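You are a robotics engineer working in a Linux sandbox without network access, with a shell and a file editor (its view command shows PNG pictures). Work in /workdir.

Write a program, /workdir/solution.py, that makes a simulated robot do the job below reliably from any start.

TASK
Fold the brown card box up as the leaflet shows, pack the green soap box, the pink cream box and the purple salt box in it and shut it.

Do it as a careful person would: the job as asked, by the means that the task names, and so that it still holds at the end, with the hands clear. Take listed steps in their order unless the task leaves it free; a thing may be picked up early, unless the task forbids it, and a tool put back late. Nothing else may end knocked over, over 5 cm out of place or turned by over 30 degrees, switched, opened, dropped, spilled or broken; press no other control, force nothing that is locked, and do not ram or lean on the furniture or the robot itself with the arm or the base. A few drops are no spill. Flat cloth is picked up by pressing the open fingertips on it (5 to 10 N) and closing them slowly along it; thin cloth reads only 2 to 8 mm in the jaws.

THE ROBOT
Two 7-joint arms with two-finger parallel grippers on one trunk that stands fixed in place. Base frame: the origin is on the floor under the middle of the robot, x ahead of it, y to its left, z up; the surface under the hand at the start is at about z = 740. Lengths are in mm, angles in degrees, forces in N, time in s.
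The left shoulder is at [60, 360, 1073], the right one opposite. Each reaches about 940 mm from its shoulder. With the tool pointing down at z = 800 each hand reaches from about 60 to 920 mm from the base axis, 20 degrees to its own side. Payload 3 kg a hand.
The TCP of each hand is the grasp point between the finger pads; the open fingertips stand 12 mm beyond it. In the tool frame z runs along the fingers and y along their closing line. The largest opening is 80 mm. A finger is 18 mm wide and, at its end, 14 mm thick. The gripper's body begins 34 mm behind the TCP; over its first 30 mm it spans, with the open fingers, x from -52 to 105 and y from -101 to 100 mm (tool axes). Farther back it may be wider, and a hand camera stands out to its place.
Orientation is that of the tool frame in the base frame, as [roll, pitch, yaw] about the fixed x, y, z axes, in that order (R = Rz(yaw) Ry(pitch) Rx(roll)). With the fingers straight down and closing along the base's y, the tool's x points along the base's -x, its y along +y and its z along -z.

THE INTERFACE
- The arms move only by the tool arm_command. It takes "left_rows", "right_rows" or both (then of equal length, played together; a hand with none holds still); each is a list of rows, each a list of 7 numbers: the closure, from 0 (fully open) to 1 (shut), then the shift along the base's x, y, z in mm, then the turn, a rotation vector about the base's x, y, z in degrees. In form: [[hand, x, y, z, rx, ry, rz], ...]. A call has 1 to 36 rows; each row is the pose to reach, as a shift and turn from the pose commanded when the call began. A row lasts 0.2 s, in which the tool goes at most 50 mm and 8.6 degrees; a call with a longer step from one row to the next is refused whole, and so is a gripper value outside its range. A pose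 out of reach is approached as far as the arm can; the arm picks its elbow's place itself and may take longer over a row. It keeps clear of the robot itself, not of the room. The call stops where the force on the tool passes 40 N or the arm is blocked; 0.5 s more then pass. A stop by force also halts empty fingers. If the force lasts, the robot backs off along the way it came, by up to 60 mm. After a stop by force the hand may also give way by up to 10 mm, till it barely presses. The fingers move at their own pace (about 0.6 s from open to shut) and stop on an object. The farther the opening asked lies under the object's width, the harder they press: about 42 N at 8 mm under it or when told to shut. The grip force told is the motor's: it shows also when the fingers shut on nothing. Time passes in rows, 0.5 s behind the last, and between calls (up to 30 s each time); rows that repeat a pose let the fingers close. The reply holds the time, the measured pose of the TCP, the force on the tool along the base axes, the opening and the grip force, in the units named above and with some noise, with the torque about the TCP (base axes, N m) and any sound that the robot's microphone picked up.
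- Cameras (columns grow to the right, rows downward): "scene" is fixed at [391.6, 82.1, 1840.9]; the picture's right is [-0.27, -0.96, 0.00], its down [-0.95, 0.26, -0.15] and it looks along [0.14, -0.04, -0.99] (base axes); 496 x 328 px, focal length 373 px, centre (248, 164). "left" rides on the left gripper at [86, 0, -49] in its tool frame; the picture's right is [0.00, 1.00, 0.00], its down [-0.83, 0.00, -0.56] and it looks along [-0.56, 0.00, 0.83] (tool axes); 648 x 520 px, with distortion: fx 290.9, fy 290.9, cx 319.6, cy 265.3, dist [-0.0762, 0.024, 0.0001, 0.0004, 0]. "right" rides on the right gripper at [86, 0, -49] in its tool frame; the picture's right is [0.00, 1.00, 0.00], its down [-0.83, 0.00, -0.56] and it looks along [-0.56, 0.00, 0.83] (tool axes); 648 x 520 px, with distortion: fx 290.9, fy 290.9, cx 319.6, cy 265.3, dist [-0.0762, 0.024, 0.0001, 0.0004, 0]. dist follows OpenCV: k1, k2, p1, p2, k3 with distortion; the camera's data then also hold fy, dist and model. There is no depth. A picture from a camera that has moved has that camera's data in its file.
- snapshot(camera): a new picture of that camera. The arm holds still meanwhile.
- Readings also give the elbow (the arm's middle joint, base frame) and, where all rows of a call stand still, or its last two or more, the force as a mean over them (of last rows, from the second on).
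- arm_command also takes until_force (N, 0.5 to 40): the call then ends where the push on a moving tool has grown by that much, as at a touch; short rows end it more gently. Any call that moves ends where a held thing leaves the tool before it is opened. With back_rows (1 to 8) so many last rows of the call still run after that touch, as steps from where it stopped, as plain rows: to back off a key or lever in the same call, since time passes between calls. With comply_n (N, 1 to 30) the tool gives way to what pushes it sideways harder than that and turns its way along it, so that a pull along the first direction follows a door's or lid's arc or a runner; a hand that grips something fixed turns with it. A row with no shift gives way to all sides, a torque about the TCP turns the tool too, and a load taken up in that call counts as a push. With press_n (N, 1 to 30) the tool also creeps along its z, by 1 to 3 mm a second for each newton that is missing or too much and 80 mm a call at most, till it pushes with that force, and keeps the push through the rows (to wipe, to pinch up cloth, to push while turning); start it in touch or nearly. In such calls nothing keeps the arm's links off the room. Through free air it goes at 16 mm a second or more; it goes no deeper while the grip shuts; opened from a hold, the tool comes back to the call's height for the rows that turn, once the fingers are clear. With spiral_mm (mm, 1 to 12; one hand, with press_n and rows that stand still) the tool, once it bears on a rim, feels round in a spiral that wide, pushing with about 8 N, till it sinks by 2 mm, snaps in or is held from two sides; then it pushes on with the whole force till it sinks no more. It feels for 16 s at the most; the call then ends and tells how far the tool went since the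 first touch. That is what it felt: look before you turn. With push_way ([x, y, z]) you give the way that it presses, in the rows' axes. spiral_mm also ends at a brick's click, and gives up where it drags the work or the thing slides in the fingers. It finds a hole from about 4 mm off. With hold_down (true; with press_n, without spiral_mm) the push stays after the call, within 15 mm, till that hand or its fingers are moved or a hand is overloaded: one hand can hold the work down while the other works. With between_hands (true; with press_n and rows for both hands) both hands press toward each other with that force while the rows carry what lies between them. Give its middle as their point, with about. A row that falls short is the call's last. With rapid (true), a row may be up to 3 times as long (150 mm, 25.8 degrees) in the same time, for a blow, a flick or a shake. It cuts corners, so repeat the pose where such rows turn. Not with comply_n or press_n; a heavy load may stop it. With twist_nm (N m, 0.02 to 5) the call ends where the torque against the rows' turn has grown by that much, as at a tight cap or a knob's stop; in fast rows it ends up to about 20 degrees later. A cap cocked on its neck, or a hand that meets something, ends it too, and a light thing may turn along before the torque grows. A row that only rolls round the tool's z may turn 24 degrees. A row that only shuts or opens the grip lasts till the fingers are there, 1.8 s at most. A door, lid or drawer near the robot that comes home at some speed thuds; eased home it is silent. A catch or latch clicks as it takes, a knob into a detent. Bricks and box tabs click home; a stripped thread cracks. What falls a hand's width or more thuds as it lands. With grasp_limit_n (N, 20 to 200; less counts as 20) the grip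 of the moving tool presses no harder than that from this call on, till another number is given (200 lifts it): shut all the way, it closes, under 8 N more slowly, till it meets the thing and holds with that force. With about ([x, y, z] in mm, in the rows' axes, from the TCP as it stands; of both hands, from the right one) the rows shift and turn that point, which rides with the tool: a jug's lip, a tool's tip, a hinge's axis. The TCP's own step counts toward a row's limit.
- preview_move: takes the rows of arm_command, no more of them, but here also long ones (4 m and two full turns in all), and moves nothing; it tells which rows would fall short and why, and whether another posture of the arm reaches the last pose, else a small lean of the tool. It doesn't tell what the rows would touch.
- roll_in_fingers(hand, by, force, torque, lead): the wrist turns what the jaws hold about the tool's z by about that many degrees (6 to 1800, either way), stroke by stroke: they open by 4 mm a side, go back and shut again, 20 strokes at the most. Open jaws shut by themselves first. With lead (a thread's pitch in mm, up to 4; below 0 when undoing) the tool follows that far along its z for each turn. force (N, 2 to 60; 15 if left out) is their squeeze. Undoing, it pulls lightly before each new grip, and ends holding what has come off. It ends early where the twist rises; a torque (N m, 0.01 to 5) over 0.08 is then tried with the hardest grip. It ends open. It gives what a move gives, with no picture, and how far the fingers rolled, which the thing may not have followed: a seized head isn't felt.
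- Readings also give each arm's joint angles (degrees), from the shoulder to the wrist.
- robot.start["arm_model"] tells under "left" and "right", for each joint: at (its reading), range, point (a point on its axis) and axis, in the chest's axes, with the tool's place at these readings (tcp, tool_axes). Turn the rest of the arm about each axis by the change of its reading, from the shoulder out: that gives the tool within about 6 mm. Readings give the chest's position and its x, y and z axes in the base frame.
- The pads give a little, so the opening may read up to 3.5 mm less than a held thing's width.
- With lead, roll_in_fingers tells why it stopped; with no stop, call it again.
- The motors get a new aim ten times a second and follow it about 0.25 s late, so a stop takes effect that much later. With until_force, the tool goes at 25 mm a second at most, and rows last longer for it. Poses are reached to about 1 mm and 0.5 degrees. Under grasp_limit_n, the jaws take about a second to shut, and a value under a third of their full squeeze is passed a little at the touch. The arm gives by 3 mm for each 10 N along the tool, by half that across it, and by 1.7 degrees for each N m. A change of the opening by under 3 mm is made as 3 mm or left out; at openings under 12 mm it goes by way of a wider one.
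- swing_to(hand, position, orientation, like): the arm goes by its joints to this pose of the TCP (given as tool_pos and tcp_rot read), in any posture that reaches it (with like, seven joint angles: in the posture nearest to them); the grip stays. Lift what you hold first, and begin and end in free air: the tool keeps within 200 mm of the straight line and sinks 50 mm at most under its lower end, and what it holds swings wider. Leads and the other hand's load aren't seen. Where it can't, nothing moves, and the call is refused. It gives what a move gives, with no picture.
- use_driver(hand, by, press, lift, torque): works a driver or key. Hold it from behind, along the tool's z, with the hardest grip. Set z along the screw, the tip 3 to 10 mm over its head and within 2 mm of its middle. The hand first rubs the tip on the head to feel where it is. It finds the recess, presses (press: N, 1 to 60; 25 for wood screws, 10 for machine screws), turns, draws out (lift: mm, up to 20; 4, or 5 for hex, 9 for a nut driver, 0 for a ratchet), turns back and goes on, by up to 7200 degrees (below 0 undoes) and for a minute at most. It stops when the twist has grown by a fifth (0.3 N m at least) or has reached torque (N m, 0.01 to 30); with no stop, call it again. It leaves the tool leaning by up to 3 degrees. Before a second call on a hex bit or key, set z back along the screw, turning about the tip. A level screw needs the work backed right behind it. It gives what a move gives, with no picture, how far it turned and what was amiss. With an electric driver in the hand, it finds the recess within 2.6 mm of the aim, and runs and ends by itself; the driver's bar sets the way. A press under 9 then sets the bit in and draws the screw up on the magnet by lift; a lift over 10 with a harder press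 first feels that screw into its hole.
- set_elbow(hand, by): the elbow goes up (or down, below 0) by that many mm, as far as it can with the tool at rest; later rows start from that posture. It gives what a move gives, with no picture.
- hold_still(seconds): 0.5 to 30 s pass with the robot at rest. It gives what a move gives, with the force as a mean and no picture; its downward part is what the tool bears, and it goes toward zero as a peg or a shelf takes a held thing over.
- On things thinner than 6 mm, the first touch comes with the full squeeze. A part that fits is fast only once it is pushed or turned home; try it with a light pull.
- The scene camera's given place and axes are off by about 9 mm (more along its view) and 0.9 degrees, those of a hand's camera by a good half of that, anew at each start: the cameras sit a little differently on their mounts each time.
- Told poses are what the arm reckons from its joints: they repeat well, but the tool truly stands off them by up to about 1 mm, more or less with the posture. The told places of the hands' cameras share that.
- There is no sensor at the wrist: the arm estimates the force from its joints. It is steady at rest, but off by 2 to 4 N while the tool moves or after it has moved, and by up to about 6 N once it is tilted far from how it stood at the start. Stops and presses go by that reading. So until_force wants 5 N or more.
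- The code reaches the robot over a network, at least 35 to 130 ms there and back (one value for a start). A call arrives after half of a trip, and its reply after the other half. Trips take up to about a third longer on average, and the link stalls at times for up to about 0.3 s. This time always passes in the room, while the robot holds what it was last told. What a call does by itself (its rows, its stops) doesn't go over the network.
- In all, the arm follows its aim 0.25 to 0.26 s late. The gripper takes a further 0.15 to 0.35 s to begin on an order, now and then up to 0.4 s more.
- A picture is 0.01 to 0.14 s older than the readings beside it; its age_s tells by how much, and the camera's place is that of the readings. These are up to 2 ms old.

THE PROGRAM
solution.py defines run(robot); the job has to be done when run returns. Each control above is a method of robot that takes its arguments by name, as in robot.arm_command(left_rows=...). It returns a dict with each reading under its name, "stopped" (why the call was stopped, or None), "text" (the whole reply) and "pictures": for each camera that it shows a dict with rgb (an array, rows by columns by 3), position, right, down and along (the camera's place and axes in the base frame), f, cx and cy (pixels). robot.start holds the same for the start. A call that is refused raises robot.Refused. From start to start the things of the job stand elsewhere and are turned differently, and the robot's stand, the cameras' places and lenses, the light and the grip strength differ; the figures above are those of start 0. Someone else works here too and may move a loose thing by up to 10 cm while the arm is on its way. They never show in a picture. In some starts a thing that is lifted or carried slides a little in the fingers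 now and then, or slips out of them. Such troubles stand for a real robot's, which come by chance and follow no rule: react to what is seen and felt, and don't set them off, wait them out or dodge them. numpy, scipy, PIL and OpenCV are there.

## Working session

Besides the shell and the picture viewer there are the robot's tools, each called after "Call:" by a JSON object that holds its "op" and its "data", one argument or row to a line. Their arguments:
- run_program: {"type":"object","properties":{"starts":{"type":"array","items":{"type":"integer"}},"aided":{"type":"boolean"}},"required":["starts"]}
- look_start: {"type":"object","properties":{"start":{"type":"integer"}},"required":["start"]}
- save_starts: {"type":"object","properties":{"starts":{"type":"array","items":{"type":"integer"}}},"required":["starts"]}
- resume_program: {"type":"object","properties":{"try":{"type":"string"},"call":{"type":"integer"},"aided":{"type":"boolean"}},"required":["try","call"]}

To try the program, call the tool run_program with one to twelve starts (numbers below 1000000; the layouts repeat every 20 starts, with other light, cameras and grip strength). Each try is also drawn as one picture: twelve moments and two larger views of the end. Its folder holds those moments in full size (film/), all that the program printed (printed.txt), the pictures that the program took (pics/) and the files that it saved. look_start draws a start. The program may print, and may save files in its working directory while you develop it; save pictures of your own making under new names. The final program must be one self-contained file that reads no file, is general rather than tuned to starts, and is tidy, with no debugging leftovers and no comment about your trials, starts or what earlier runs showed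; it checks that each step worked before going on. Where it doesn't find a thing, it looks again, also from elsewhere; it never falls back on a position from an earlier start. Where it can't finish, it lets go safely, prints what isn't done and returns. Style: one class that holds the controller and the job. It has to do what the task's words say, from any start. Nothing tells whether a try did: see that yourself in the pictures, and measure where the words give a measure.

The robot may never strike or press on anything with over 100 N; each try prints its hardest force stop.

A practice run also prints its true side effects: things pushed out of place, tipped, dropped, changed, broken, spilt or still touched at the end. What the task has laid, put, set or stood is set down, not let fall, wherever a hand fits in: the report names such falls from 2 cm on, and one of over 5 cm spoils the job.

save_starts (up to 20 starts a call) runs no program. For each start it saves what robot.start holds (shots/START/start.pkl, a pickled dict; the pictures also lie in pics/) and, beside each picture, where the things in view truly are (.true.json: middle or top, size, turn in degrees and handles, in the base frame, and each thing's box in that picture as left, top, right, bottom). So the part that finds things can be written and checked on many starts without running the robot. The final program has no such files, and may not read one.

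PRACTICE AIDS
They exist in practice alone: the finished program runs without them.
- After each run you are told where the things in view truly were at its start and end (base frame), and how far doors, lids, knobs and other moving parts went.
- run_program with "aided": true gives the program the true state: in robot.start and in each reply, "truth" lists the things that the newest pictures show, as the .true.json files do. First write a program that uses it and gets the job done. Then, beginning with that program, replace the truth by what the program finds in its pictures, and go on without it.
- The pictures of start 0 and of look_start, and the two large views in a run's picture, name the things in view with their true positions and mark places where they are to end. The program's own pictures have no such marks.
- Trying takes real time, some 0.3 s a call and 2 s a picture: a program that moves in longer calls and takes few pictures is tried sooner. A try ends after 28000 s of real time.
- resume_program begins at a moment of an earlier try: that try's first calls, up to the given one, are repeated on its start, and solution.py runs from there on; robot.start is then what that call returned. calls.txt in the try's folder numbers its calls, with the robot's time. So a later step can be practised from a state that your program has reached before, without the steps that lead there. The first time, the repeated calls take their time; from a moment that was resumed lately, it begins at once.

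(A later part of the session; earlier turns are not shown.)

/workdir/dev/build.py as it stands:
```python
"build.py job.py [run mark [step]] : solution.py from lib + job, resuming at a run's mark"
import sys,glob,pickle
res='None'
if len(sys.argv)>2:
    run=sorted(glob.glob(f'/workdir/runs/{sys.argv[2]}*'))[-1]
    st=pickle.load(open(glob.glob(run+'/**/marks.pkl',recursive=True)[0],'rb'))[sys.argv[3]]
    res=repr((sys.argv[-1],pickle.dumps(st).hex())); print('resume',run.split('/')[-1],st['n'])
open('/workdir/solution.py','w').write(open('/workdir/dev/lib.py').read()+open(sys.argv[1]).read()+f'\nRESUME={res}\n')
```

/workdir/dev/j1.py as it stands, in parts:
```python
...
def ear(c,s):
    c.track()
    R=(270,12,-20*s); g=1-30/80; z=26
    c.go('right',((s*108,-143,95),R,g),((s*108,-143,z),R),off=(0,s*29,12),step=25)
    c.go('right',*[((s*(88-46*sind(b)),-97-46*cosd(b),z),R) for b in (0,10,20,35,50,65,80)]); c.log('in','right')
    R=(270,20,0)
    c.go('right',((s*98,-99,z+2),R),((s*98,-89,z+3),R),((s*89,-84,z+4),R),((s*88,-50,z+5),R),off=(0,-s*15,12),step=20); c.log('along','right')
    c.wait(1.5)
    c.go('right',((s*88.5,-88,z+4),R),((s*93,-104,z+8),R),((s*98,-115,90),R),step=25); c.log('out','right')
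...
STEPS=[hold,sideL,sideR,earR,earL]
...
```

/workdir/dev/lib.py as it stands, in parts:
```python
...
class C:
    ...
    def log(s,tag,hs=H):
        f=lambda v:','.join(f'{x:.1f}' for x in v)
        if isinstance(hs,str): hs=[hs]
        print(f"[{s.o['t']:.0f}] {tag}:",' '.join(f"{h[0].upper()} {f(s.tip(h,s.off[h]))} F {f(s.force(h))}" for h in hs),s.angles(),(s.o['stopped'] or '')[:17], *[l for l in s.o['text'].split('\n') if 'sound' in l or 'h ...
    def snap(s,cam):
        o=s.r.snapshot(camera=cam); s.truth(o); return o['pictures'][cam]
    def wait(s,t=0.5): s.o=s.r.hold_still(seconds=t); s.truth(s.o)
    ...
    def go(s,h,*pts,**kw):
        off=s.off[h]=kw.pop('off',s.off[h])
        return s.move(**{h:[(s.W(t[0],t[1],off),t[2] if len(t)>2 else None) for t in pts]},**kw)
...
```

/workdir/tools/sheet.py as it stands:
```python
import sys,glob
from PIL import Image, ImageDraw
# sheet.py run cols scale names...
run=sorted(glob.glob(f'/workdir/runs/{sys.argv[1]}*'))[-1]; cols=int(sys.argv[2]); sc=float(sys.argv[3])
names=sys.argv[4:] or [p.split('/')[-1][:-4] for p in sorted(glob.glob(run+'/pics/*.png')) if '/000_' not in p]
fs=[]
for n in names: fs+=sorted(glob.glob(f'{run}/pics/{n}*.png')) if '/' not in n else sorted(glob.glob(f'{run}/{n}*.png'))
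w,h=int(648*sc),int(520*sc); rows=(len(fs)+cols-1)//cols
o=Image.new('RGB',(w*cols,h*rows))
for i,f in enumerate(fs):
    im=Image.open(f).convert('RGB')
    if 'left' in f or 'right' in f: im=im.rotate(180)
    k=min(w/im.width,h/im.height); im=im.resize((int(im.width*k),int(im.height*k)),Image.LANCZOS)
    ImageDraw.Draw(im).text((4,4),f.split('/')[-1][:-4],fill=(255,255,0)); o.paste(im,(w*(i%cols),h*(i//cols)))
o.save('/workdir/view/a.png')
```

Call:
{"op": "resume_program", "data": {
  "try": "018_start8",
  "call": 5,
  "aided": true
}}

```text
start 8: the program ran to its end; ended at 59 s after 22 calls; force stops 1, the hardest at 40 N; side effects: post box is still touched; post box back is still touched; post box left front ear is still touched; picture: runs/027_start8/film.png
truly, at the start (base frame, mm): brown card box middle [519.0, 142.0, 741.0], turned 1.0 degrees; green soap box middle [564.0, -214.0, 751.0], turned -152.0 degrees; brown card box inside top [519.0, 144.0, 743.0], turned 1.0 degrees; pink cream box middle [545.0, -302.0, 751.0], turned -11.0 degrees; purple salt box middle [765.0, -258.0, 751.0], turned -108.0 degrees; brown card box back wall middle [517.0, 263.0, 741.0], turned to -0.0 degrees (shut 90.0, open 0.0); brown card box right side middle [635.0, 144.0, 741.0], turned to -0.0 degrees (shut 90.0, open 0.0); brown card box right back ear middle [632.0, 262.0, 741.0], turned to 0.0 degrees (shut 90.0, open 0.0); brown card box left side middle [403.0, 140.0, 741.0], turned to -0.0 degrees (shut 90.0, open 0.0); brown card box front wall middle [521.0, 22.0, 741.0], turned to -0.0 degrees (shut 90.0, open 0.0); brown card box left back ear middle [401.0, 258.0, 741.0], turned to 0.0 degrees (shut 90.0, open 0.0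); brown card box right front ear middle [636.0, 27.0, 741.0], turned to -0.0 degrees (shut 90.0, open 0.0); brown card box inner wall middle [522.0, -43.0, 741.0], turned to -0.0 degrees (shut 90.0, open 0.0); brown card box wall top middle [521.0, -11.0, 741.0], turned to -0.0 degrees (shut 90.0, open 0.0); brown card box left front ear middle [405.0, 23.0, 741.0], turned to -0.0 degrees (shut 90.0, open 0.0); brown card box lid middle [515.0, 379.0, 741.0], turned to 0.0 degrees (shut 90.0, open 0.0)
truly, at the end (base frame, mm): brown card box middle [524.0, 144.0, 742.0], turned 1.0 degrees; green soap box middle [564.0, -214.0, 751.0], turned -152.0 degrees; brown card box inside top [524.0, 145.0, 743.0], turned 1.0 degrees; pink cream box middle [545.0, -302.0, 751.0], turned -11.0 degrees; purple salt box middle [765.0, -258.0, 751.0], turned -108.0 degrees; brown card box back wall middle [522.0, 264.0, 742.0], turned to -1.0 degrees (shut 90.0, open 0.0); brown card box left front ear middle [424.0, 26.0, 768.0], turned to -22.0 degrees (shut 90.0, open 0.0); brown card box right back ear middle [618.0, 262.0, 771.0], turned to -15.6 degrees (shut 90.0, open 0.0); brown card box left back ear middle [416.0, 255.0, 768.0], turned to -29.6 degrees (shut 90.0, open 0.0); brown card box right side middle [613.0, 145.0, 771.0], turned to 86.2 degrees (shut 90.0, open 0.0); brown card box left side middle [432.0, 142.0, 770.0], turned to 78.8 degrees (shut 90.0, open 0.0); brown card box wall top middle [527.0, -9.0, 742.0], turned to -0.0 degrees (shut 90.0, open 0.0); brown card box front wall middle [527.0, 23.0, 742.0], turned to 0.4 degrees (shut 90.0, open 0.0); brown card box inner wall middle [528.0, -41.0, 742.0], turned to -0.0 degrees (shut 90.0, open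 0.0); brown card box lid middle [520.0, 380.0, 742.0], turned to 0.7 degrees (shut 90.0, open 0.0); brown card box right front ear middle [585.0, 53.0, 772.0], turned to 82.6 degrees (shut 90.0, open 0.0)
truly, parts that move: brown card box back wall turns from 90 (shut) to 0 (open) degrees: -0 at the start, -1 to -0 on the way, -1 at the end; brown card box right side turns from 90 (shut) to 0 (open) degrees: -0 at the start, -0 to 149.4 on the way, 86.2 at the end; brown card box right back ear turns from 90 (shut) to 0 (open) degrees: 0 at the start, -37.5 to 0.1 on the way, -15.6 at the end; brown card box left side turns from 90 (shut) to 0 (open) degrees: -0 at the start, -0 to 155.3 on the way, 78.8 at the end; brown card box front wall turns from 90 (shut) to 0 (open) degrees: -0 at the start, -0 to 0.4 on the way, 0.4 at the end; brown card box left back ear turns from 90 (shut) to 0 (open) degrees: 0 at the start, -59.4 to 0 on the way, -29.6 at the end; brown card box right front ear turns from 90 (shut) to 0 (open) degrees: -0 at the start, -37.5 to 149.7 on the way, 82.6 at the end; brown card box inner wall turns from 90 (shut) to 0 (open) degrees: -0 at the start, -0 to -0 on the way, -0 at the end
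--- sideL (call 5)
track [519.  142.4] 1.11 frame 519.0 142.4 1.11
[11] table: R -148.2,-72.5,-2.4 F 0.0,0.4,0.2  box=519,142,741 y1 t0 
[12] up: L -0.0,84.1,4.3 F -5.4,0.2,22.3 R -148.6,-72.6,-2.2 F 0.0,0.5,0.1  
track [519.1 142.2] 1.11 frame 519.4 142.4 0.97
[14] lift: L 3.5,85.1,4.1 F 3.4,1.1,18.1 R -120.3,-74.0,39.4 F -9.7,-4.7,2.7  LS=46 box=524,143,741 y2 t0 
track [523.9 143.1] 1.91 frame 524.2 143.2 1.94
[18] over: L -0.0,84.3,4.1 F 4.5,0.5,17.4 R -46.5,-72.5,26.2 F -9.7,-3.6,20.0  LS=145 LFE=-20 LBE=-20 
[24] held: L -0.0,84.3,4.1 F 3.5,0.8,18.0 R -43.9,-72.5,22.1 F -1.5,0.4,9.0  LS=155 LFE=-59 LBE=-59 
[26] back: L -0.1,84.3,4.1 F 3.5,1.2,18.4 R -108.9,-73.2,85.7 F 0.3,1.5,0.3  LS=89 LFE=-29 LBE=-29 
--- sideR (call 13)
track [523.8 143.1] 1.81 frame 524.2 143.2 1.94
[31] table: R 147.4,-72.1,0.4 F 0.3,-0.2,-0.1  stopped in row 5 
[32] up: L -0.2,84.2,4.0 F -3.3,3.1,22.3 R 147.2,-72.3,0.5 F 0.2,-0.3,-0.1  
track [523.8 143. ] 1.81 frame 524.2 143.0 1.94
[34] lift: L -0.6,83.5,4.0 F -5.2,0.5,22.6 R 119.8,-74.7,45.2 F 6.8,-1.3,1.5  RS=50 box=522,142,741 y1 t0 
track [522.4 142.2] 1.11 frame 522.4 142.4 0.97
[38] over: L -0.0,84.3,4.0 F -4.1,0.4,21.8 R 48.2,-72.2,28.4 F 3.3,-2.7,18.5  RS=143 RFE=-14 RBE=-14 
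[44] held: L 0.1,84.4,4.0 F -4.3,0.4,22.4 R 46.2,-72.0,24.9 F 1.7,-1.7,12.9  RS=149 RFE=-38 RBE=-38 
[46] back: L 0.2,84.3,4.0 F -4.0,0.5,21.5 R 107.9,-73.1,84.5 F 1.0,0.3,0.8  RS=86 RFE=-16 RBE=-16 
--- earR (call 21)
track [522.8 142.2] 1.21 frame 522.4 142.4 0.97
[50] in: R 43.1,-106.0,26.3 F 0.9,-0.3,1.7  RFE=80 
[52] along: R 87.7,-50.2,31.1 F 0.8,1.5,0.4  RS=89 RFE=150 box=523,142,741 y1 t0 
[56] out: R 98.1,-115.7,89.8 F 0.7,1.2,0.3  RS=86 RFE=83 
--- earL (call 26)
track [523.5 142.1] 1.41 frame 522.6 142.4 0.97
[59] !!: L 1.8,85.5,4.6 F 1.6,0.4,6.0 R -108.9,-145.0,46.1 F -0.8,-1.0,2.6  LS=79 LFE=-22 BW=-1 box=524,144,742 y1 t0 stopped in row 12
stopped in row 12 (right hand): the force on the tool passed its limit at 40 N (the readings are from after the stop); the commanded pose is now the measured one
```

```bash
cd /workdir && python3 - <<'E'
s=open('dev/j1.py').read()
s=s.replace("c.go('right',((s*108,-143,95),R,g),((s*108,-143,z),R),off","c.go('right',((s*126,-128,95),R,g),((s*126,-128,z),R),off")
s=s.replace("for b in (0,10,20,35,50,65,80)]","for b in (-30,-10,10,30,50,65,80)]")
open('dev/j1.py','w').write(s)
E
python3 dev/build.py dev/j1.py 027 earL
```

```text
resume 027_start8 26
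```

Call:
{"op": "resume_program", "data": {
  "try": "027_start8",
  "call": 26,
  "aided": true
}}

```text
start 8: the program ran to its end; ended at 102 s after 31 calls; force stops 0; side effects: post box front is still touched; post box inner is still touched; picture: runs/028_start8/film.png
truly, at the start (base frame, mm): brown card box middle [519.0, 142.0, 741.0], turned 1.0 degrees; green soap box middle [564.0, -214.0, 751.0], turned -152.0 degrees; brown card box inside top [519.0, 144.0, 743.0], turned 1.0 degrees; pink cream box middle [545.0, -302.0, 751.0], turned -11.0 degrees; purple salt box middle [765.0, -258.0, 751.0], turned -108.0 degrees; brown card box back wall middle [517.0, 263.0, 741.0], turned to -0.0 degrees (shut 90.0, open 0.0); brown card box right side middle [635.0, 144.0, 741.0], turned to -0.0 degrees (shut 90.0, open 0.0); brown card box right back ear middle [632.0, 262.0, 741.0], turned to 0.0 degrees (shut 90.0, open 0.0); brown card box left side middle [403.0, 140.0, 741.0], turned to -0.0 degrees (shut 90.0, open 0.0); brown card box front wall middle [521.0, 22.0, 741.0], turned to -0.0 degrees (shut 90.0, open 0.0); brown card box left back ear middle [401.0, 258.0, 741.0], turned to 0.0 degrees (shut 90.0, open 0.0); brown card box right front ear middle [636.0, 27.0, 741.0], turned to -0.0 degrees (shut 90.0, open 0.0); brown card box inner wall middle [522.0, -43.0, 741.0], turned to -0.0 degrees (shut 90.0, open 0.0); brown card box wall top middle [521.0, -11.0, 741.0], turned to -0.0 degrees (shut 90.0, open 0.0); brown card box left front ear middle [405.0, 23.0, 741.0], turned to -0.0 degrees (shut 90.0, open 0.0); brown card box lid middle [515.0, 379.0, 741.0], turned to 0.0 degrees (shut 90.0, open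 0.0)
truly, at the end (base frame, mm): brown card box middle [524.0, 143.0, 741.0], turned 2.0 degrees; green soap box middle [564.0, -214.0, 751.0], turned -152.0 degrees; brown card box inside top [524.0, 145.0, 743.0], turned 2.0 degrees; pink cream box middle [545.0, -302.0, 751.0], turned -11.0 degrees; purple salt box middle [765.0, -258.0, 751.0], turned -108.0 degrees; brown card box wall top middle [527.0, 54.0, 799.0], turned to 95.5 degrees (shut 90.0, open 0.0); brown card box inner wall middle [527.0, 67.0, 772.0], turned to 65.7 degrees (shut 90.0, open 0.0); brown card box front wall middle [528.0, 51.0, 771.0], turned to 89.0 degrees (shut 90.0, open 0.0); brown card box left front ear middle [470.0, 53.0, 770.0], turned to 89.6 degrees (shut 90.0, open 0.0); brown card box right side middle [611.0, 146.0, 771.0], turned to 90.0 degrees (shut 90.0, open 0.0); brown card box left side middle [438.0, 140.0, 771.0], turned to 90.0 degrees (shut 90.0, open 0.0); brown card box lid middle [516.0, 379.0, 741.0], turned to -0.0 degrees (shut 90.0, open 0.0); brown card box back wall middle [520.0, 264.0, 741.0], turned to -0.0 degrees (shut 90.0, open 0.0); brown card box right back ear middle [615.0, 263.0, 771.0], turned to -15.6 degrees (shut 90.0, open 0.0); brown card box left back ear middle [420.0, 254.0, 771.0], turned to -29.3 degrees (shut 90.0, open 0.0); brown card box left lid wing middle [412.0, 379.0, 742.0], turned to 0.1 degrees (shut 90.0, open 0.0)
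truly, parts that move: brown card box back wall turns from 90 (shut) to 0 (open) degrees: -0 at the start, -0 to -0 on the way, -0 at the end; brown card box right side turns from 90 (shut) to 0 (open) degrees: -0 at the start, -0 to 149.4 on the way, 90 at the end; brown card box right back ear turns from 90 (shut) to 0 (open) degrees: 0 at the start, -37.5 to 0.1 on the way, -15.6 at the end; brown card box left side turns from 90 (shut) to 0 (open) degrees: -0 at the start, -0 to 155.3 on the way, 90 at the end; brown card box front wall turns from 90 (shut) to 0 (open) degrees: -0 at the start, -0 to 91 on the way, 89 at the end; brown card box left back ear turns from 90 (shut) to 0 (open) degrees: 0 at the start, -59.4 to 0 on the way, -29.3 at the end; brown card box right front ear turns from 90 (shut) to 0 (open) degrees: -0 at the start, -37.5 to 149.7 on the way, 89.6 at the end; brown card box inner wall turns from 90 (shut) to 0 (open) degrees: -0 at the start, -0.8 to 65.7 on the way, 65.7 at the end
--- earL (call 26)
track [523.5 142.1] 1.41 frame 522.6 142.4 0.97
[61] in: R -42.8,-106.0,26.0 F 0.9,-0.6,-0.3  LFE=79 
[63] along: R -88.1,-50.5,30.4 F 1.1,-0.6,0.4  LS=92 LFE=149 box=523,143,741 y1 t0 
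[67] out: R -97.8,-116.4,89.1 F 0.2,1.1,0.0  LS=89 LFE=82 box=524,142,741 y1 t0 
[67] ears: L 1.1,84.3,4.0 F -0.7,0.3,20.7 R -97.8,-116.4,89.1 F 0.2,1.1,0.0  
--- front1 (call 33)
track [525.3 142.2] 1.81 frame 523.8 142.2 1.23
[74] table: R 0.0,-217.6,0.2 F -0.4,0.8,0.5  stopped in row 5 
[75] up: L -0.2,84.3,3.9 F -2.6,6.5,22.4 R -0.2,-217.6,0.2 F -0.4,0.9,0.1  
track [525.2 142.2] 1.81 frame 523.8 142.2 1.23
[77] lift: L -0.0,84.3,3.9 F -2.2,6.5,21.8 R 0.1,-198.6,49.3 F -2.0,-3.5,0.8  FW=13 WT=12 IW=11 
[79] lift: L 0.1,84.3,3.9 F -2.1,6.2,22.1 R 0.7,-146.7,104.1 F 0.3,-3.1,3.0  LS=87 LFE=84 FW=47 WT=16 IW=14 
[81] off: L 0.1,84.2,3.9 F -2.3,5.8,22.3 R 0.5,-219.5,7.0 F -0.4,1.3,-0.2  LFE=82 FW=16 WT=1 IW=-1 
--- front2 (call 40)
track [525.6 142.1] 1.91 frame 524.2 142.2 1.23
[83] curl: L 0.1,84.4,4.0 F -1.1,6.7,21.4 R 0.3,-187.4,56.1 F 0.1,-1.6,0.7  FW=31 WT=6 IW=3 box=525,142,741 y1 t0 
[84] curl: L 0.1,84.3,4.0 F -2.4,4.5,21.9 R 0.5,-136.7,85.5 F -0.2,-1.0,0.8  LS=85 RS=84 LFE=84 RFE=84 FW=55 WT=12 IW=9 
[86] push: L 0.1,84.3,4.0 F -2.4,3.5,22.6 R 0.6,-97.0,69.7 F 2.2,0.0,2.2  RS=83 LFE=89 RFE=89 FW=86 WT=5 IW=2 
[86] push: L 0.1,84.3,4.0 F -2.0,4.1,22.1 R 0.4,-92.0,69.3 F 1.0,-1.0,2.6  FW=90 
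[89] held: L 0.1,84.2,4.0 F -1.9,4.1,22.0 R 0.5,-92.1,69.1 F 0.9,-0.5,2.0  
--- roll (call 45)
track [526. 142.] 2.01 frame 524.6 142.2 1.36
[92] roll: L -0.0,84.3,4.0 F -2.2,3.6,22.4 R -0.1,-91.3,103.6 F 0.7,0.1,-1.3  LS=84 WT=6 IW=3 
[93] roll: L -0.0,84.3,4.0 F -1.5,3.1,21.7 R 0.8,-80.2,99.0 F -0.0,-0.9,4.6  LFE=91 RFE=91 WT=14 IW=10 
[94] roll: L -0.0,84.3,4.0 F -2.3,3.3,23.5 R 0.7,-60.5,81.8 F 0.3,-1.0,4.9  LFE=97 RFE=95 FW=91 WT=44 IW=14 
[96] roll: L -0.0,84.3,4.0 F -1.7,3.6,21.7 R 0.9,-57.6,70.0 F 1.3,2.4,8.4  LFE=94 FW=89 WT=63 IW=22 
[97] away: L -2.3,200.1,112.3 F 0.9,-1.0,1.7 R 0.7,-58.2,68.3 F 0.9,1.4,6.7  RS=84 RFE=94 WT=66 box=525,142,741 y2 t0 
--- tuck (call 51)
[98] tuck: R 0.7,-75.2,48.7 F -0.4,0.1,7.3  LS=86 RS=86 LFE=96 RFE=96 FW=91 IW=42 box=525,145,741 y2 t0 
[100] tuck: R 0.6,-78.3,39.4 F 0.9,2.3,6.5  LS=90 RS=90 LFE=90 RFE=90 FW=88 WT=97 box=525,144,741 y2 t0 
[102] shut: R 1.4,-83.3,35.9 F -1.9,5.7,11.3  WT=96 IW=66 box=524,143,741 y2 t0 
17.0 21.2
--- end (call 57)
```

```bash
cd /workdir && ls runs/028_start8/pics && python3 tools/sheet.py 028 2 1.0 $(ls runs/028_start8/pics | grep png | tail -2 | sed 's/.png//')
```

```text
044_right.json
044_right.png
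045_scene.json
045_scene.png
069_left.json
069_left.png
073_left.json
073_left.png
074_right.json
074_right.png
```

View /workdir/view/a.png

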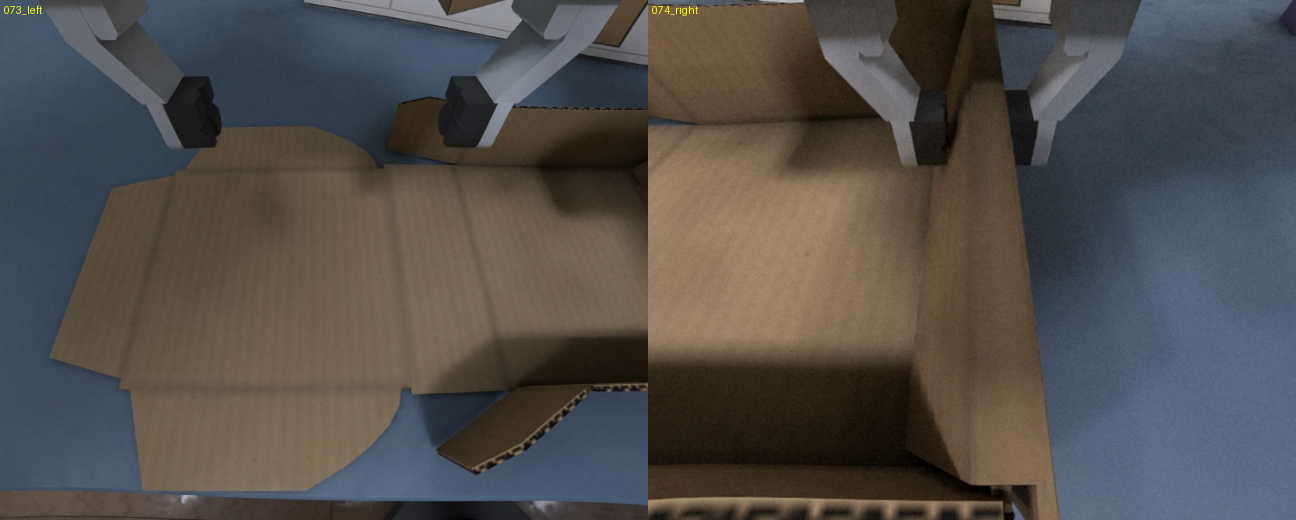

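```bash
cd /workdir && cat >> dev/j1.py <<'E'
def click(c):
    R=(180,0,0)
    c.go('right',*[((0,-83,37),R,1-20/80)]*3); c.log('ease','right'); print(c.o['right_finger_gap'],c.o['right_grip_force'])
    c.go('right',*[((0,-79,37),R,1-30/80)]*3,((0,-79,17),R),step=8); c.log('low','right'); print(c.o['right_finger_gap'],c.o['right_grip_force'])
    for g in (20,14,8,0):
        c.go('right',*[((0,-93+max(g,10)/2,17),R,1-g/80)]*4); c.log('shut','right'); print(c.o['right_finger_gap'],c.o['right_grip_force'])
    c.go('right',*[((0,-85,17),R,1-40/80)]*4,((0,-85,120),R)); c.log('off','right')
    c.snap('right'); c.log('seen')
STEPS+=[click]
E
python3 dev/build.py dev/j1.py 028 end click
```

```text
resume 028_start8 57
```

Call:
{"op": "resume_program", "data": {
  "try": "028_start8",
  "call": 57,
  "aided": true
}}

```text
start 8: the program ran to its end; ended at 113 s after 8 calls; force stops 0; side effects: post box front is still touched; post box inner is still touched; picture: runs/029_start8/film.png
truly, at the start (base frame, mm): brown card box middle [519.0, 142.0, 741.0], turned 1.0 degrees; green soap box middle [564.0, -214.0, 751.0], turned -152.0 degrees; brown card box inside top [519.0, 144.0, 743.0], turned 1.0 degrees; pink cream box middle [545.0, -302.0, 751.0], turned -11.0 degrees; purple salt box middle [765.0, -258.0, 751.0], turned -108.0 degrees; brown card box back wall middle [517.0, 263.0, 741.0], turned to -0.0 degrees (shut 90.0, open 0.0); brown card box right side middle [635.0, 144.0, 741.0], turned to -0.0 degrees (shut 90.0, open 0.0); brown card box right back ear middle [632.0, 262.0, 741.0], turned to 0.0 degrees (shut 90.0, open 0.0); brown card box left side middle [403.0, 140.0, 741.0], turned to -0.0 degrees (shut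 90.0, open 0.0); brown card box front wall middle [521.0, 22.0, 741.0], turned to -0.0 degrees (shut 90.0, open 0.0); brown card box left back ear middle [401.0, 258.0, 741.0], turned to 0.0 degrees (shut 90.0, open 0.0); brown card box right front ear middle [636.0, 27.0, 741.0], turned to -0.0 degrees (shut 90.0, open 0.0); brown card box inner wall middle [522.0, -43.0, 741.0], turned to -0.0 degrees (shut 90.0, open 0.0); brown card box wall top middle [521.0, -11.0, 741.0], turned to -0.0 degrees (shut 90.0, open 0.0); brown card box left front ear middle [405.0, 23.0, 741.0], turned to -0.0 degrees (shut 90.0, open 0.0); brown card box lid middle [515.0, 379.0, 741.0], turned to 0.0 degrees (shut 90.0, open 0.0)
truly, at the end (base frame, mm): brown card box middle [525.0, 122.0, 813.0], turned 2.0 degrees; green soap box middle [564.0, -214.0, 751.0], turned -152.0 degrees; brown card box inside top [525.0, 124.0, 814.0], turned 2.0 degrees; pink cream box middle [545.0, -302.0, 751.0], turned -11.0 degrees; purple salt box middle [765.0, -258.0, 751.0], turned -108.0 degrees; brown card box inner wall middle [527.0, 67.0, 870.0], turned to 64.6 degrees (shut 90.0, open 0.0); brown card box front wall middle [528.0, 39.0, 864.0], turned to 86.2 degrees (shut 90.0, open 0.0); brown card box wall top middle [528.0, 48.0, 893.0], turned to 69.6 degrees (shut 90.0, open 0.0); brown card box right front ear middle [586.0, 46.0, 864.0], turned to 89.3 degrees (shut 90.0, open 0.0); brown card box left front ear middle [471.0, 41.0, 863.0], turned to 89.4 degrees (shut 90.0, open 0.0); brown card box lid middle [516.0, 353.0, 763.0], turned to 2.7 degrees (shut 90.0, open 0.0); brown card box right side middle [612.0, 133.0, 841.0], turned to 88.6 degrees (shut 90.0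, open 0.0); brown card box left side middle [438.0, 126.0, 841.0], turned to 89.8 degrees (shut 90.0, open 0.0); brown card box back wall middle [520.0, 239.0, 784.0], turned to 2.4 degrees (shut 90.0, open 0.0); brown card box right lid wing middle [621.0, 360.0, 763.0], turned to 0.1 degrees (shut 90.0, open 0.0); brown card box right back ear middle [615.0, 246.0, 811.0], turned to -15.5 degrees (shut 90.0, open 0.0)
truly, parts that move: brown card box back wall turns from 90 (shut) to 0 (open) degrees: -0 at the start, -0 to 2.4 on the way, 2.4 at the end; brown card box right side turns from 90 (shut) to 0 (open) degrees: -0 at the start, -0 to 90 on the way, 88.6 at the end; brown card box right back ear turns from 90 (shut) to 0 (open) degrees: 0 at the start, -15.6 to 0 on the way, -15.5 at the end; brown card box left side turns from 90 (shut) to 0 (open) degrees: -0 at the start, -0 to 91.8 on the way, 89.8 at the end; brown card box front wall turns from 90 (shut) to 0 (open) degrees: -0 at the start, -0 to 91 on the way, 86.2 at the end; brown card box left back ear turns from 90 (shut) to 0 (open) degrees: 0 at the start, -29.4 to 0 on the way, -29.3 at the end; brown card box right front ear turns from 90 (shut) to 0 (open) degrees: -0 at the start, -0 to 96.2 on the way, 89.3 at the end; brown card box inner wall turns from 90 (shut) to 0 (open) degrees: -0 at the start, -0.8 to 90.3 on the way, 64.6 at the end
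--- click (call 57)
[103] ease: R 0.6,-82.9,36.7 F -0.9,1.3,-0.5  WT=94 IW=59 box=524,142,742 y2 t0 
21.8 4.6
[105] low: R 0.4,-78.4,17.6 F 0.0,0.6,2.3  WT=96 box=524,142,741 y2 t0 
30.3 1.5
[106] shut: R 0.6,-83.2,16.7 F -0.3,0.0,1.2  WT=91 IW=71 box=524,140,742 y2 t0 
22.9 12.6
[108] shut: R 1.1,-85.4,17.3 F 0.5,-0.1,2.4  RS=89 FW=90 WT=81 IW=86 
19.2 20.6
[110] shut: R 0.8,-87.1,17.1 F 1.0,2.2,2.5  WT=79 IW=89 box=524,139,741 y2 t0 
17.8 18.0
[111] shut: R 0.8,-87.3,17.1 F 1.0,2.0,2.2  
17.8 18.0
[113] off: R 0.3,-84.9,119.7 F 1.9,1.3,-0.6  FW=86 WT=70 IW=65 BW=2 LID=3 box=525,122,813 y2 t14 
[113] seen: L -2.1,199.4,112.4 F 0.3,0.1,1.1 R 0.3,-84.9,119.7 F 1.9,1.3,-0.6  
--- end (call 65)
```

```bash
cd /workdir && python3 - <<'E'
s=open('dev/j1.py').read()
a=s.index('def click(c):')
s=s[:a]+'''def click(c):
    R=(180,0,0); G=lambda:print(c.o['right_finger_gap'],c.o['right_grip_force'])
    c.go('right',*[((0,-83,37),R,1-20/80)]*3,*[((0,-79,37),R,1-30/80)]*3,((0,-79,17),R),step=8); c.log('low','right'); G()
    c.go('right',*[((0,-86,17),R,1)]*6); c.log('shut','right'); G()
    c.go('right',*[((0,-87,17),R,1)]*6,grasp_limit_n=60); c.log('shut','right'); G()
    c.snap('right')
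    c.go('right',*[((0,-85,17),R,1-24/80)]*6); c.log('ease','right'); G()
    c.go('right',*[((0,-87,17),R,1)]*8,grasp_limit_n=100); c.log('shut','right'); G()
    print(c.o['text'])
    c.snap('right'); c.log('seen')
STEPS+=[click]
'''
open('dev/j1.py','w').write(s)
E
python3 dev/build.py dev/j1.py 028 end click
```

```text
resume 028_start8 57
```

Call:
{"op": "resume_program", "data": {
  "try": "028_start8",
  "call": 57,
  "aided": true
}}

```text
start 8: the program ran to its end; ended at 113 s after 7 calls; force stops 0; side effects: post box front is still touched; post box inner is still touched; picture: runs/030_start8/film.png
truly, at the start (base frame, mm): brown card box middle [519.0, 142.0, 741.0], turned 1.0 degrees; green soap box middle [564.0, -214.0, 751.0], turned -152.0 degrees; brown card box inside top [519.0, 144.0, 743.0], turned 1.0 degrees; pink cream box middle [545.0, -302.0, 751.0], turned -11.0 degrees; purple salt box middle [765.0, -258.0, 751.0], turned -108.0 degrees; brown card box back wall middle [517.0, 263.0, 741.0], turned to -0.0 degrees (shut 90.0, open 0.0); brown card box right side middle [635.0, 144.0, 741.0], turned to -0.0 degrees (shut 90.0, open 0.0); brown card box right back ear middle [632.0, 262.0, 741.0], turned to 0.0 degrees (shut 90.0, open 0.0); brown card box left side middle [403.0, 140.0, 741.0], turned to -0.0 degrees (shut 90.0, open 0.0); brown card box front wall middle [521.0, 22.0, 741.0], turned to -0.0 degrees (shut 90.0, open 0.0); brown card box left back ear middle [401.0, 258.0, 741.0], turned to 0.0 degrees (shut 90.0, open 0.0); brown card box right front ear middle [636.0, 27.0, 741.0], turned to -0.0 degrees (shut 90.0, open 0.0); brown card box inner wall middle [522.0, -43.0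, 741.0], turned to -0.0 degrees (shut 90.0, open 0.0); brown card box wall top middle [521.0, -11.0, 741.0], turned to -0.0 degrees (shut 90.0, open 0.0); brown card box left front ear middle [405.0, 23.0, 741.0], turned to -0.0 degrees (shut 90.0, open 0.0); brown card box lid middle [515.0, 379.0, 741.0], turned to 0.0 degrees (shut 90.0, open 0.0)
truly, at the end (base frame, mm): brown card box middle [524.0, 140.0, 742.0], turned 2.0 degrees; green soap box middle [564.0, -214.0, 751.0], turned -152.0 degrees; brown card box inside top [524.0, 142.0, 743.0], turned 2.0 degrees; pink cream box middle [545.0, -302.0, 751.0], turned -11.0 degrees; purple salt box middle [765.0, -258.0, 751.0], turned -108.0 degrees; brown card box inner wall middle [527.0, 60.0, 774.0], turned to 94.6 degrees (shut 90.0, open 0.0); brown card box front wall middle [528.0, 48.0, 771.0], turned to 89.6 degrees (shut 90.0, open 0.0); brown card box wall top middle [527.0, 52.0, 801.0], turned to 75.4 degrees (shut 90.0, open 0.0); brown card box left front ear middle [470.0, 50.0, 771.0], turned to 89.6 degrees (shut 90.0, open 0.0); brown card box right side middle [611.0, 143.0, 771.0], turned to 88.6 degrees (shut 90.0, open 0.0); brown card box left side middle [438.0, 137.0, 771.0], turned to 89.9 degrees (shut 90.0, open 0.0); brown card box lid middle [516.0, 376.0, 742.0], turned to -0.0 degrees (shut 90.0, open 0.0); brown card box back wall middle [520.0, 261.0, 741.0], turned to 0.3 degrees (shut 90.0, open 0.0); brown card box right back ear middle [615.0, 260.0, 770.0], turned to -15.5 degrees (shut 90.0, open 0.0); brown card box left back ear middle [419.0, 250.0, 770.0], turned to -29.3 degrees (shut 90.0, open 0.0); brown card box right lid wing middle [621.0, 383.0, 742.0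], turned to 0.1 degrees (shut 90.0, open 0.0)
truly, parts that move: brown card box back wall turns from 90 (shut) to 0 (open) degrees: -0 at the start, -0 to 0.3 on the way, 0.3 at the end; brown card box right side turns from 90 (shut) to 0 (open) degrees: -0 at the start, -0 to 90 on the way, 88.6 at the end; brown card box right back ear turns from 90 (shut) to 0 (open) degrees: 0 at the start, -15.6 to 0 on the way, -15.5 at the end; brown card box left side turns from 90 (shut) to 0 (open) degrees: -0 at the start, -0 to 90 on the way, 89.9 at the end; brown card box front wall turns from 90 (shut) to 0 (open) degrees: -0 at the start, -0 to 89.6 on the way, 89.6 at the end; brown card box left back ear turns from 90 (shut) to 0 (open) degrees: 0 at the start, -29.3 to 0 on the way, -29.3 at the end; brown card box right front ear turns from 90 (shut) to 0 (open) degrees: -0 at the start, -0 to -0 on the way, -0 at the end; brown card box inner wall turns from 90 (shut) to 0 (open) degrees: -0 at the start, -0 to 94.6 on the way, 94.6 at the end
--- click (call 57)
[104] low: R 0.4,-79.0,17.6 F -0.4,1.1,2.6  IW=58 box=524,142,741 y2 t0 
30.3 0.6
[107] shut: R 0.5,-85.6,17.6 F -0.5,-0.3,2.3  RS=89 WT=83 IW=83 box=524,139,742 y2 t0 
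19.6 19.4
[109] shut: R 0.7,-86.1,17.4 F -1.0,1.0,3.2  IW=84 box=524,139,741 y2 t0 
19.2 18.8
[110] ease: R 0.1,-85.0,16.2 F -0.2,-0.3,0.3  WT=85 IW=79 box=524,139,742 y2 t0 
22.9 1.9
[113] shut: R 0.6,-86.4,17.2 F 1.0,-0.4,2.6  FW=90 WT=76 IW=95 box=524,140,742 y2 t0 
16.6 17.7
t: 112.6
left_tool_pos: [518.5, 341.3, 864.2]
left_tcp_rot: [-179.7, -8.5, -178.4]
left_ft_force: [0.5, -0.4, 1.3]
left_mean force: [0.41, -0.31, 1.25]
left_wrist_torque: [0.19, 0.07, -0.13]
left_finger_gap: 79.9
left_grip_force: 0.1
left_joint angles: [3.7, 9.9, -1.5, 139.5, 1.7, 39.1, 2.4]
left_elbow: [195.1, 353.3, 1369.9]
right_tool_pos: [529.5, 55.5, 769.2]
right_tcp_rot: [179.3, 0.2, -178.0]
right_ft_force: [1.0, -0.4, 2.6]
right_mean force: [0.49, -0.29, 2.48]
right_wrist_torque: [0.35, 0.14, -0.13]
right_finger_gap: 16.6
right_grip_force: 17.7
right_joint angles: [29.9, 41.1, 11.4, 108.2, -13.6, 31.5, 48.1]
right_elbow: [284.9, -212.1, 1258.2]
right joints allow a turn about the tool's z of: [110.0, -280.0]
chest position: [-0.1, 0.0, 1073.0]
chest axes: [[1.0, 0.0, 0.0], [0.0, 1.0, 0.0], [0.0, 0.0, 1.0]]
[113] seen: L -2.2,199.4,112.3 F 0.5,-0.4,1.3 R 0.6,-86.4,17.2 F 1.0,-0.4,2.6  
--- end (call 64)
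```

```bash
cd /workdir && python3 - <<'E'
s=open('dev/j1.py').read()
a=s.index('def click(c):')
s=s[:a]+'''def click(c):
    R=(180,0,0); G=lambda:print(c.o['right_finger_gap'],c.o['right_grip_force'])
    c.go('right',*[((0,-83,37),R,1-20/80)]*3,*[((0,-79,37),R,1-30/80)]*3,((0,-79,16),R),step=8); c.log('low','right'); G()
    c.go('right',*[((0,-86,16),R,1)]*6); c.log('shut','right'); G()
    for i in range(6):
        g=c.o['right_finger_gap']
        if g<10.5: break
        c.go('right',*[((0,-87,16),R,1-(g+1)/80)]*3); c.log('ease','right'); G()
        c.go('right',*[((0,-87,16),R,1)]*4); c.log('shut','right'); G()
    print(c.o['text'][-300:])
    c.go('right',*[((0,-85,16),R,1-30/80)]*4); c.log('ease','right'); G()
    c.snap('right'); c.log('seen')
STEPS+=[click]
'''
open('dev/j1.py','w').write(s)
E
python3 dev/build.py dev/j1.py 028 end click
```

```text
resume 028_start8 57
```

Call:
{"op": "resume_program", "data": {
  "try": "028_start8",
  "call": 57,
  "aided": true
}}

```text
start 8: the program ran to its end; ended at 118 s after 10 calls; force stops 0; side effects: post box roll is still touched; picture: runs/031_start8/film.png
truly, at the start (base frame, mm): brown card box middle [519.0, 142.0, 741.0], turned 1.0 degrees; green soap box middle [564.0, -214.0, 751.0], turned -152.0 degrees; brown card box inside top [519.0, 144.0, 743.0], turned 1.0 degrees; pink cream box middle [545.0, -302.0, 751.0], turned -11.0 degrees; purple salt box middle [765.0, -258.0, 751.0], turned -108.0 degrees; brown card box back wall middle [517.0, 263.0, 741.0], turned to -0.0 degrees (shut 90.0, open 0.0); brown card box right side middle [635.0, 144.0, 741.0], turned to -0.0 degrees (shut 90.0, open 0.0); brown card box right back ear middle [632.0,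 262.0, 741.0], turned to 0.0 degrees (shut 90.0, open 0.0); brown card box left side middle [403.0, 140.0, 741.0], turned to -0.0 degrees (shut 90.0, open 0.0); brown card box front wall middle [521.0, 22.0, 741.0], turned to -0.0 degrees (shut 90.0, open 0.0); brown card box left back ear middle [401.0, 258.0, 741.0], turned to 0.0 degrees (shut 90.0, open 0.0); brown card box right front ear middle [636.0, 27.0, 741.0], turned to -0.0 degrees (shut 90.0, open 0.0); brown card box inner wall middle [522.0, -43.0, 741.0], turned to -0.0 degrees (shut 90.0, open 0.0); brown card box wall top middle [521.0, -11.0, 741.0], turned to -0.0 degrees (shut 90.0, open 0.0); brown card box left front ear middle [405.0, 23.0, 741.0], turned to -0.0 degrees (shut 90.0, open 0.0); brown card box lid middle [515.0, 379.0, 741.0], turned to 0.0 degrees (shut 90.0, open 0.0)
truly, at the end (base frame, mm): brown card box middle [524.0, 144.0, 741.0], turned 2.0 degrees; green soap box middle [564.0, -214.0, 751.0], turned -152.0 degrees; brown card box inside top [524.0, 146.0, 743.0], turned 2.0 degrees; pink cream box middle [545.0, -302.0, 751.0], turned -11.0 degrees; purple salt box middle [765.0, -258.0, 751.0], turned -108.0 degrees; brown card box front wall middle [528.0, 52.0, 771.0], turned to 89.7 degrees (shut 90.0, open 0.0); brown card box inner wall middle [527.0, 60.0, 773.0], turned to 106.9 degrees (shut 90.0, open 0.0); brown card box wall top middle [527.0, 56.0, 801.0], turned to 70.0 degrees (shut 90.0, open 0.0); brown card box left front ear middle [470.0, 54.0, 771.0], turned to 89.6 degrees (shut 90.0, open 0.0); brown card box right side middle [612.0, 147.0, 771.0], turned to 88.4 degrees (shut 90.0, open 0.0); brown card box left side middle [438.0, 141.0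, 771.0], turned to 89.8 degrees (shut 90.0, open 0.0); brown card box lid middle [516.0, 380.0, 741.0], turned to -0.0 degrees (shut 90.0, open 0.0); brown card box back wall middle [520.0, 265.0, 741.0], turned to 0.0 degrees (shut 90.0, open 0.0); brown card box right back ear middle [615.0, 264.0, 770.0], turned to -15.5 degrees (shut 90.0, open 0.0); brown card box left back ear middle [419.0, 254.0, 770.0], turned to -29.3 degrees (shut 90.0, open 0.0); brown card box right lid wing middle [621.0, 387.0, 742.0], turned to 0.1 degrees (shut 90.0, open 0.0)
truly, parts that move: brown card box back wall turns from 90 (shut) to 0 (open) degrees: -0 at the start, -0.1 to 0.1 on the way, 0 at the end; brown card box right side turns from 90 (shut) to 0 (open) degrees: -0 at the start, -0 to 90 on the way, 88.4 at the end; brown card box right back ear turns from 90 (shut) to 0 (open) degrees: 0 at the start, -15.6 to 0 on the way, -15.5 at the end; brown card box left side turns from 90 (shut) to 0 (open) degrees: -0 at the start, -0 to 90 on the way, 89.8 at the end; brown card box front wall turns from 90 (shut) to 0 (open) degrees: -0 at the start, -0 to 90 on the way, 89.7 at the end; brown card box left back ear turns from 90 (shut) to 0 (open) degrees: 0 at the start, -29.3 to 0 on the way, -29.3 at the end; brown card box right front ear turns from 90 (shut) to 0 (open) degrees: -0 at the start, -0 to -0 on the way, -0 at the end; brown card box inner wall turns from 90 (shut) to 0 (open) degrees: -0 at the start, -0 to 109.8 on the way, 106.9 at the end
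--- click (call 57)
[104] low: R 0.7,-79.2,16.7 F -0.5,0.3,3.9  IW=59 box=524,141,741 y2 t0 
30.3 1.3
[106] shut: R 0.7,-85.8,17.0 F -1.3,-0.7,2.4  RS=89 WT=84 IW=82 box=524,139,742 y2 t0 
20.0 20.1
[108] ease: R -0.1,-87.5,15.9 F -0.1,0.5,0.0  WT=87 IW=77 box=524,137,742 y2 t0 
22.2 5.2
[110] shut: R -0.2,-86.1,16.4 F 0.5,-0.0,1.7  WT=79 IW=90 box=524,140,742 y2 t0 
17.8 21.4
[112] ease: R -0.2,-86.4,15.9 F 1.2,0.8,0.7  WT=83 IW=83 box=524,138,742 y2 t0 
20.4 6.2
[114] shut: R 0.6,-86.7,16.7 F 2.1,0.7,2.6  FW=90 WT=71 IW=103 box=524,141,741 y2 t0 
13.3 22.7
[115] ease: R 0.8,-86.6,16.8 F 1.4,1.2,2.4  IW=104 box=525,142,741 y2 t0 
14.4 0.1
[117] shut: R 0.8,-86.8,16.8 F 0.6,0.1,1.4  WT=70 IW=110 box=525,143,742 y2 t0 
9.2 24.1
9.2
right_grip_force: 24.1
right_joint angles: [30.3, 41.2, 11.1, 107.8, -13.8, 32.2, 48.3]
right_elbow: [283.9, -211.2, 1258.0]
right joints allow a turn about the tool's z of: [110.0, -280.0]
chest position: [-0.2, 0.0, 1073.0]
chest axes: [[1.0, 0.0, 0.0001], [0.0, 1.0, 0.0], [-0.0001, 0.0, 1.0]]
[118] ease: R 0.4,-85.2,17.2 F 0.5,-0.3,3.0  IW=107 box=524,144,741 y2 t0 
30.0 0.0
[118] seen: L -2.2,199.4,112.3 F 0.5,-0.2,1.3 R 0.4,-85.2,17.2 F 0.5,-0.3,3.0  
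--- end (call 67)
```

```bash
cd /workdir && cat runs/031_start8/calls.txt | tail -5 | cut -c1-200; grep -il click runs/031_start8/*.txt; python3 tools/sheet.py 031 1 2.0 $(ls runs/031_start8/pics | grep png | tail -1 | sed 's/.png//')
```

```text
63 113.5 s arm_command
64 115.2 s arm_command
65 117.0 s arm_command
66 118.3 s arm_command
67 118.4 s snapshot
runs/031_start8/printed.txt
```

View /workdir/view/a.png

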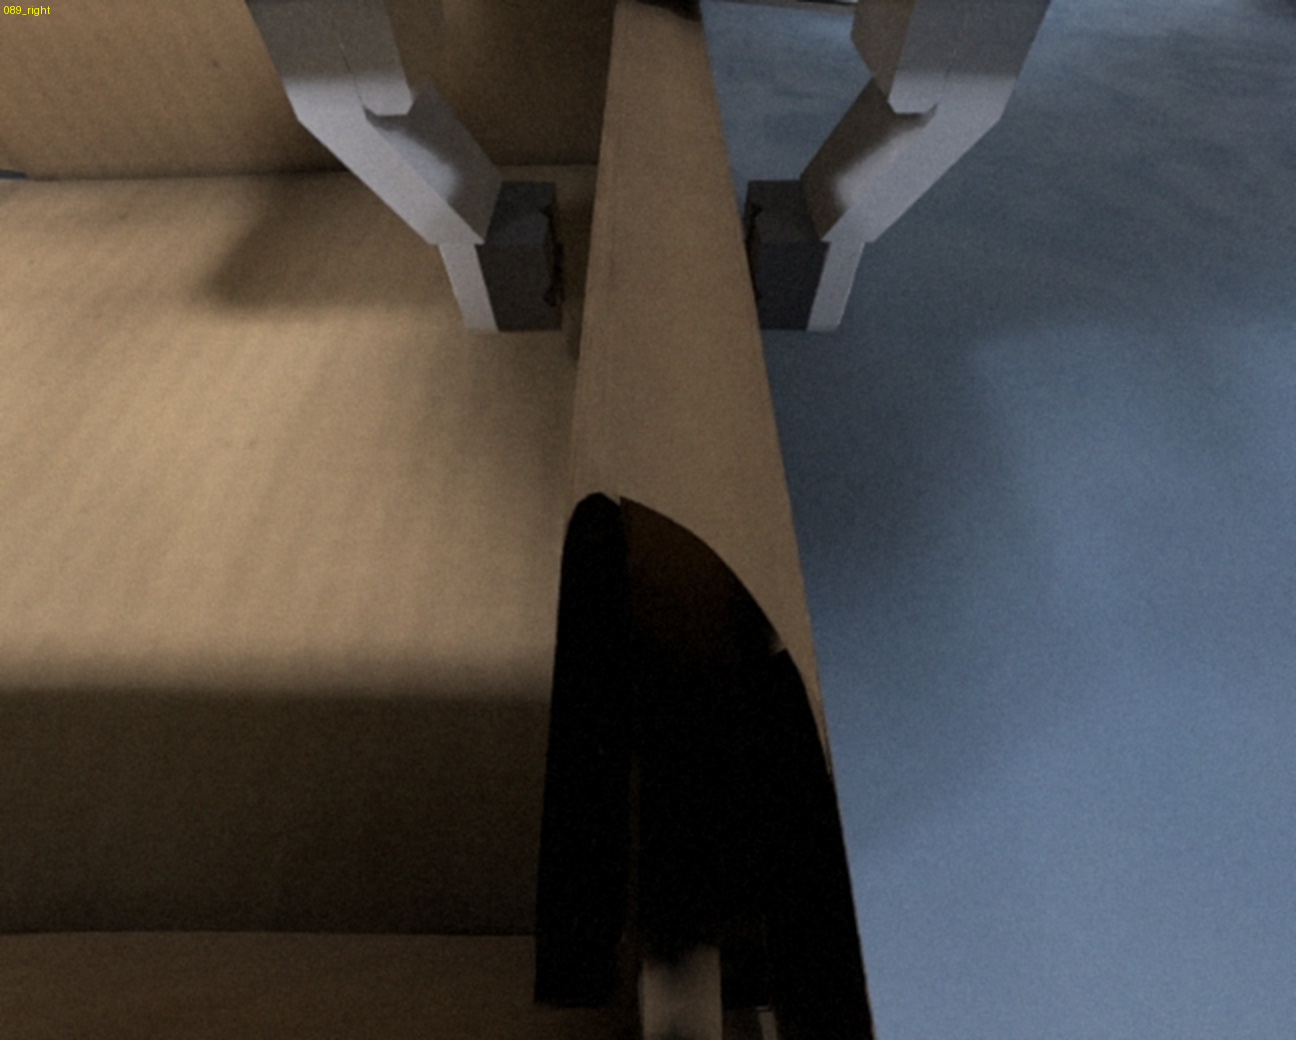

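```bash
cd /workdir && python3 - <<'E'
s=open('dev/lib.py').read()
s=s.replace("*[l for l in s.o['text'].split('\\n') if 'sound' in l or 'heard' in l or 'short' in l])","*[l for l in s.o['text'].split('\\n') if not l.startswith(('t:','left','right','chest','stopped'))])")
open('dev/lib.py','w').write(s)
E
cat >> dev/j1.py <<'E'
def seat(c):
    R=(180,0,0); G=lambda:print(c.o['right_finger_gap'],c.o['right_grip_force'])
    c.go('right',((0,-85,12),R),step=2); c.log('palm','right'); G(); c.wait(1); c.log('palm','right')
    c.go('right',((0,-85,17),R),*[((0,-85,17),R,1-14/80)]*3); c.log('ease','right'); G()
    c.go('right',*[((0,-85,16),R,1)]*4); c.log('shut','right'); G()
    c.go('right',((0,-85,12),R),step=2); c.log('down','right'); G()
    c.go('right',*[((0,-85,12),R,1-30/80)]*4); c.log('ease','right'); G()
    c.go('right',((0,-85,90),R),((0,-86,70),R,1),((0,-86,70),R,1),((0,-86,66),R,1)); c.log('above','right')
    c.go('right',((0,-86,55),R),step=3); c.log('top','right')
    c.go('right',((0,-40,130),(180,0,0),0)); c.snap('right'); c.log('seen')
STEPS+=[seat]
E
python3 dev/build.py dev/j1.py 031 end seat
```

```text
resume 031_start8 67
```

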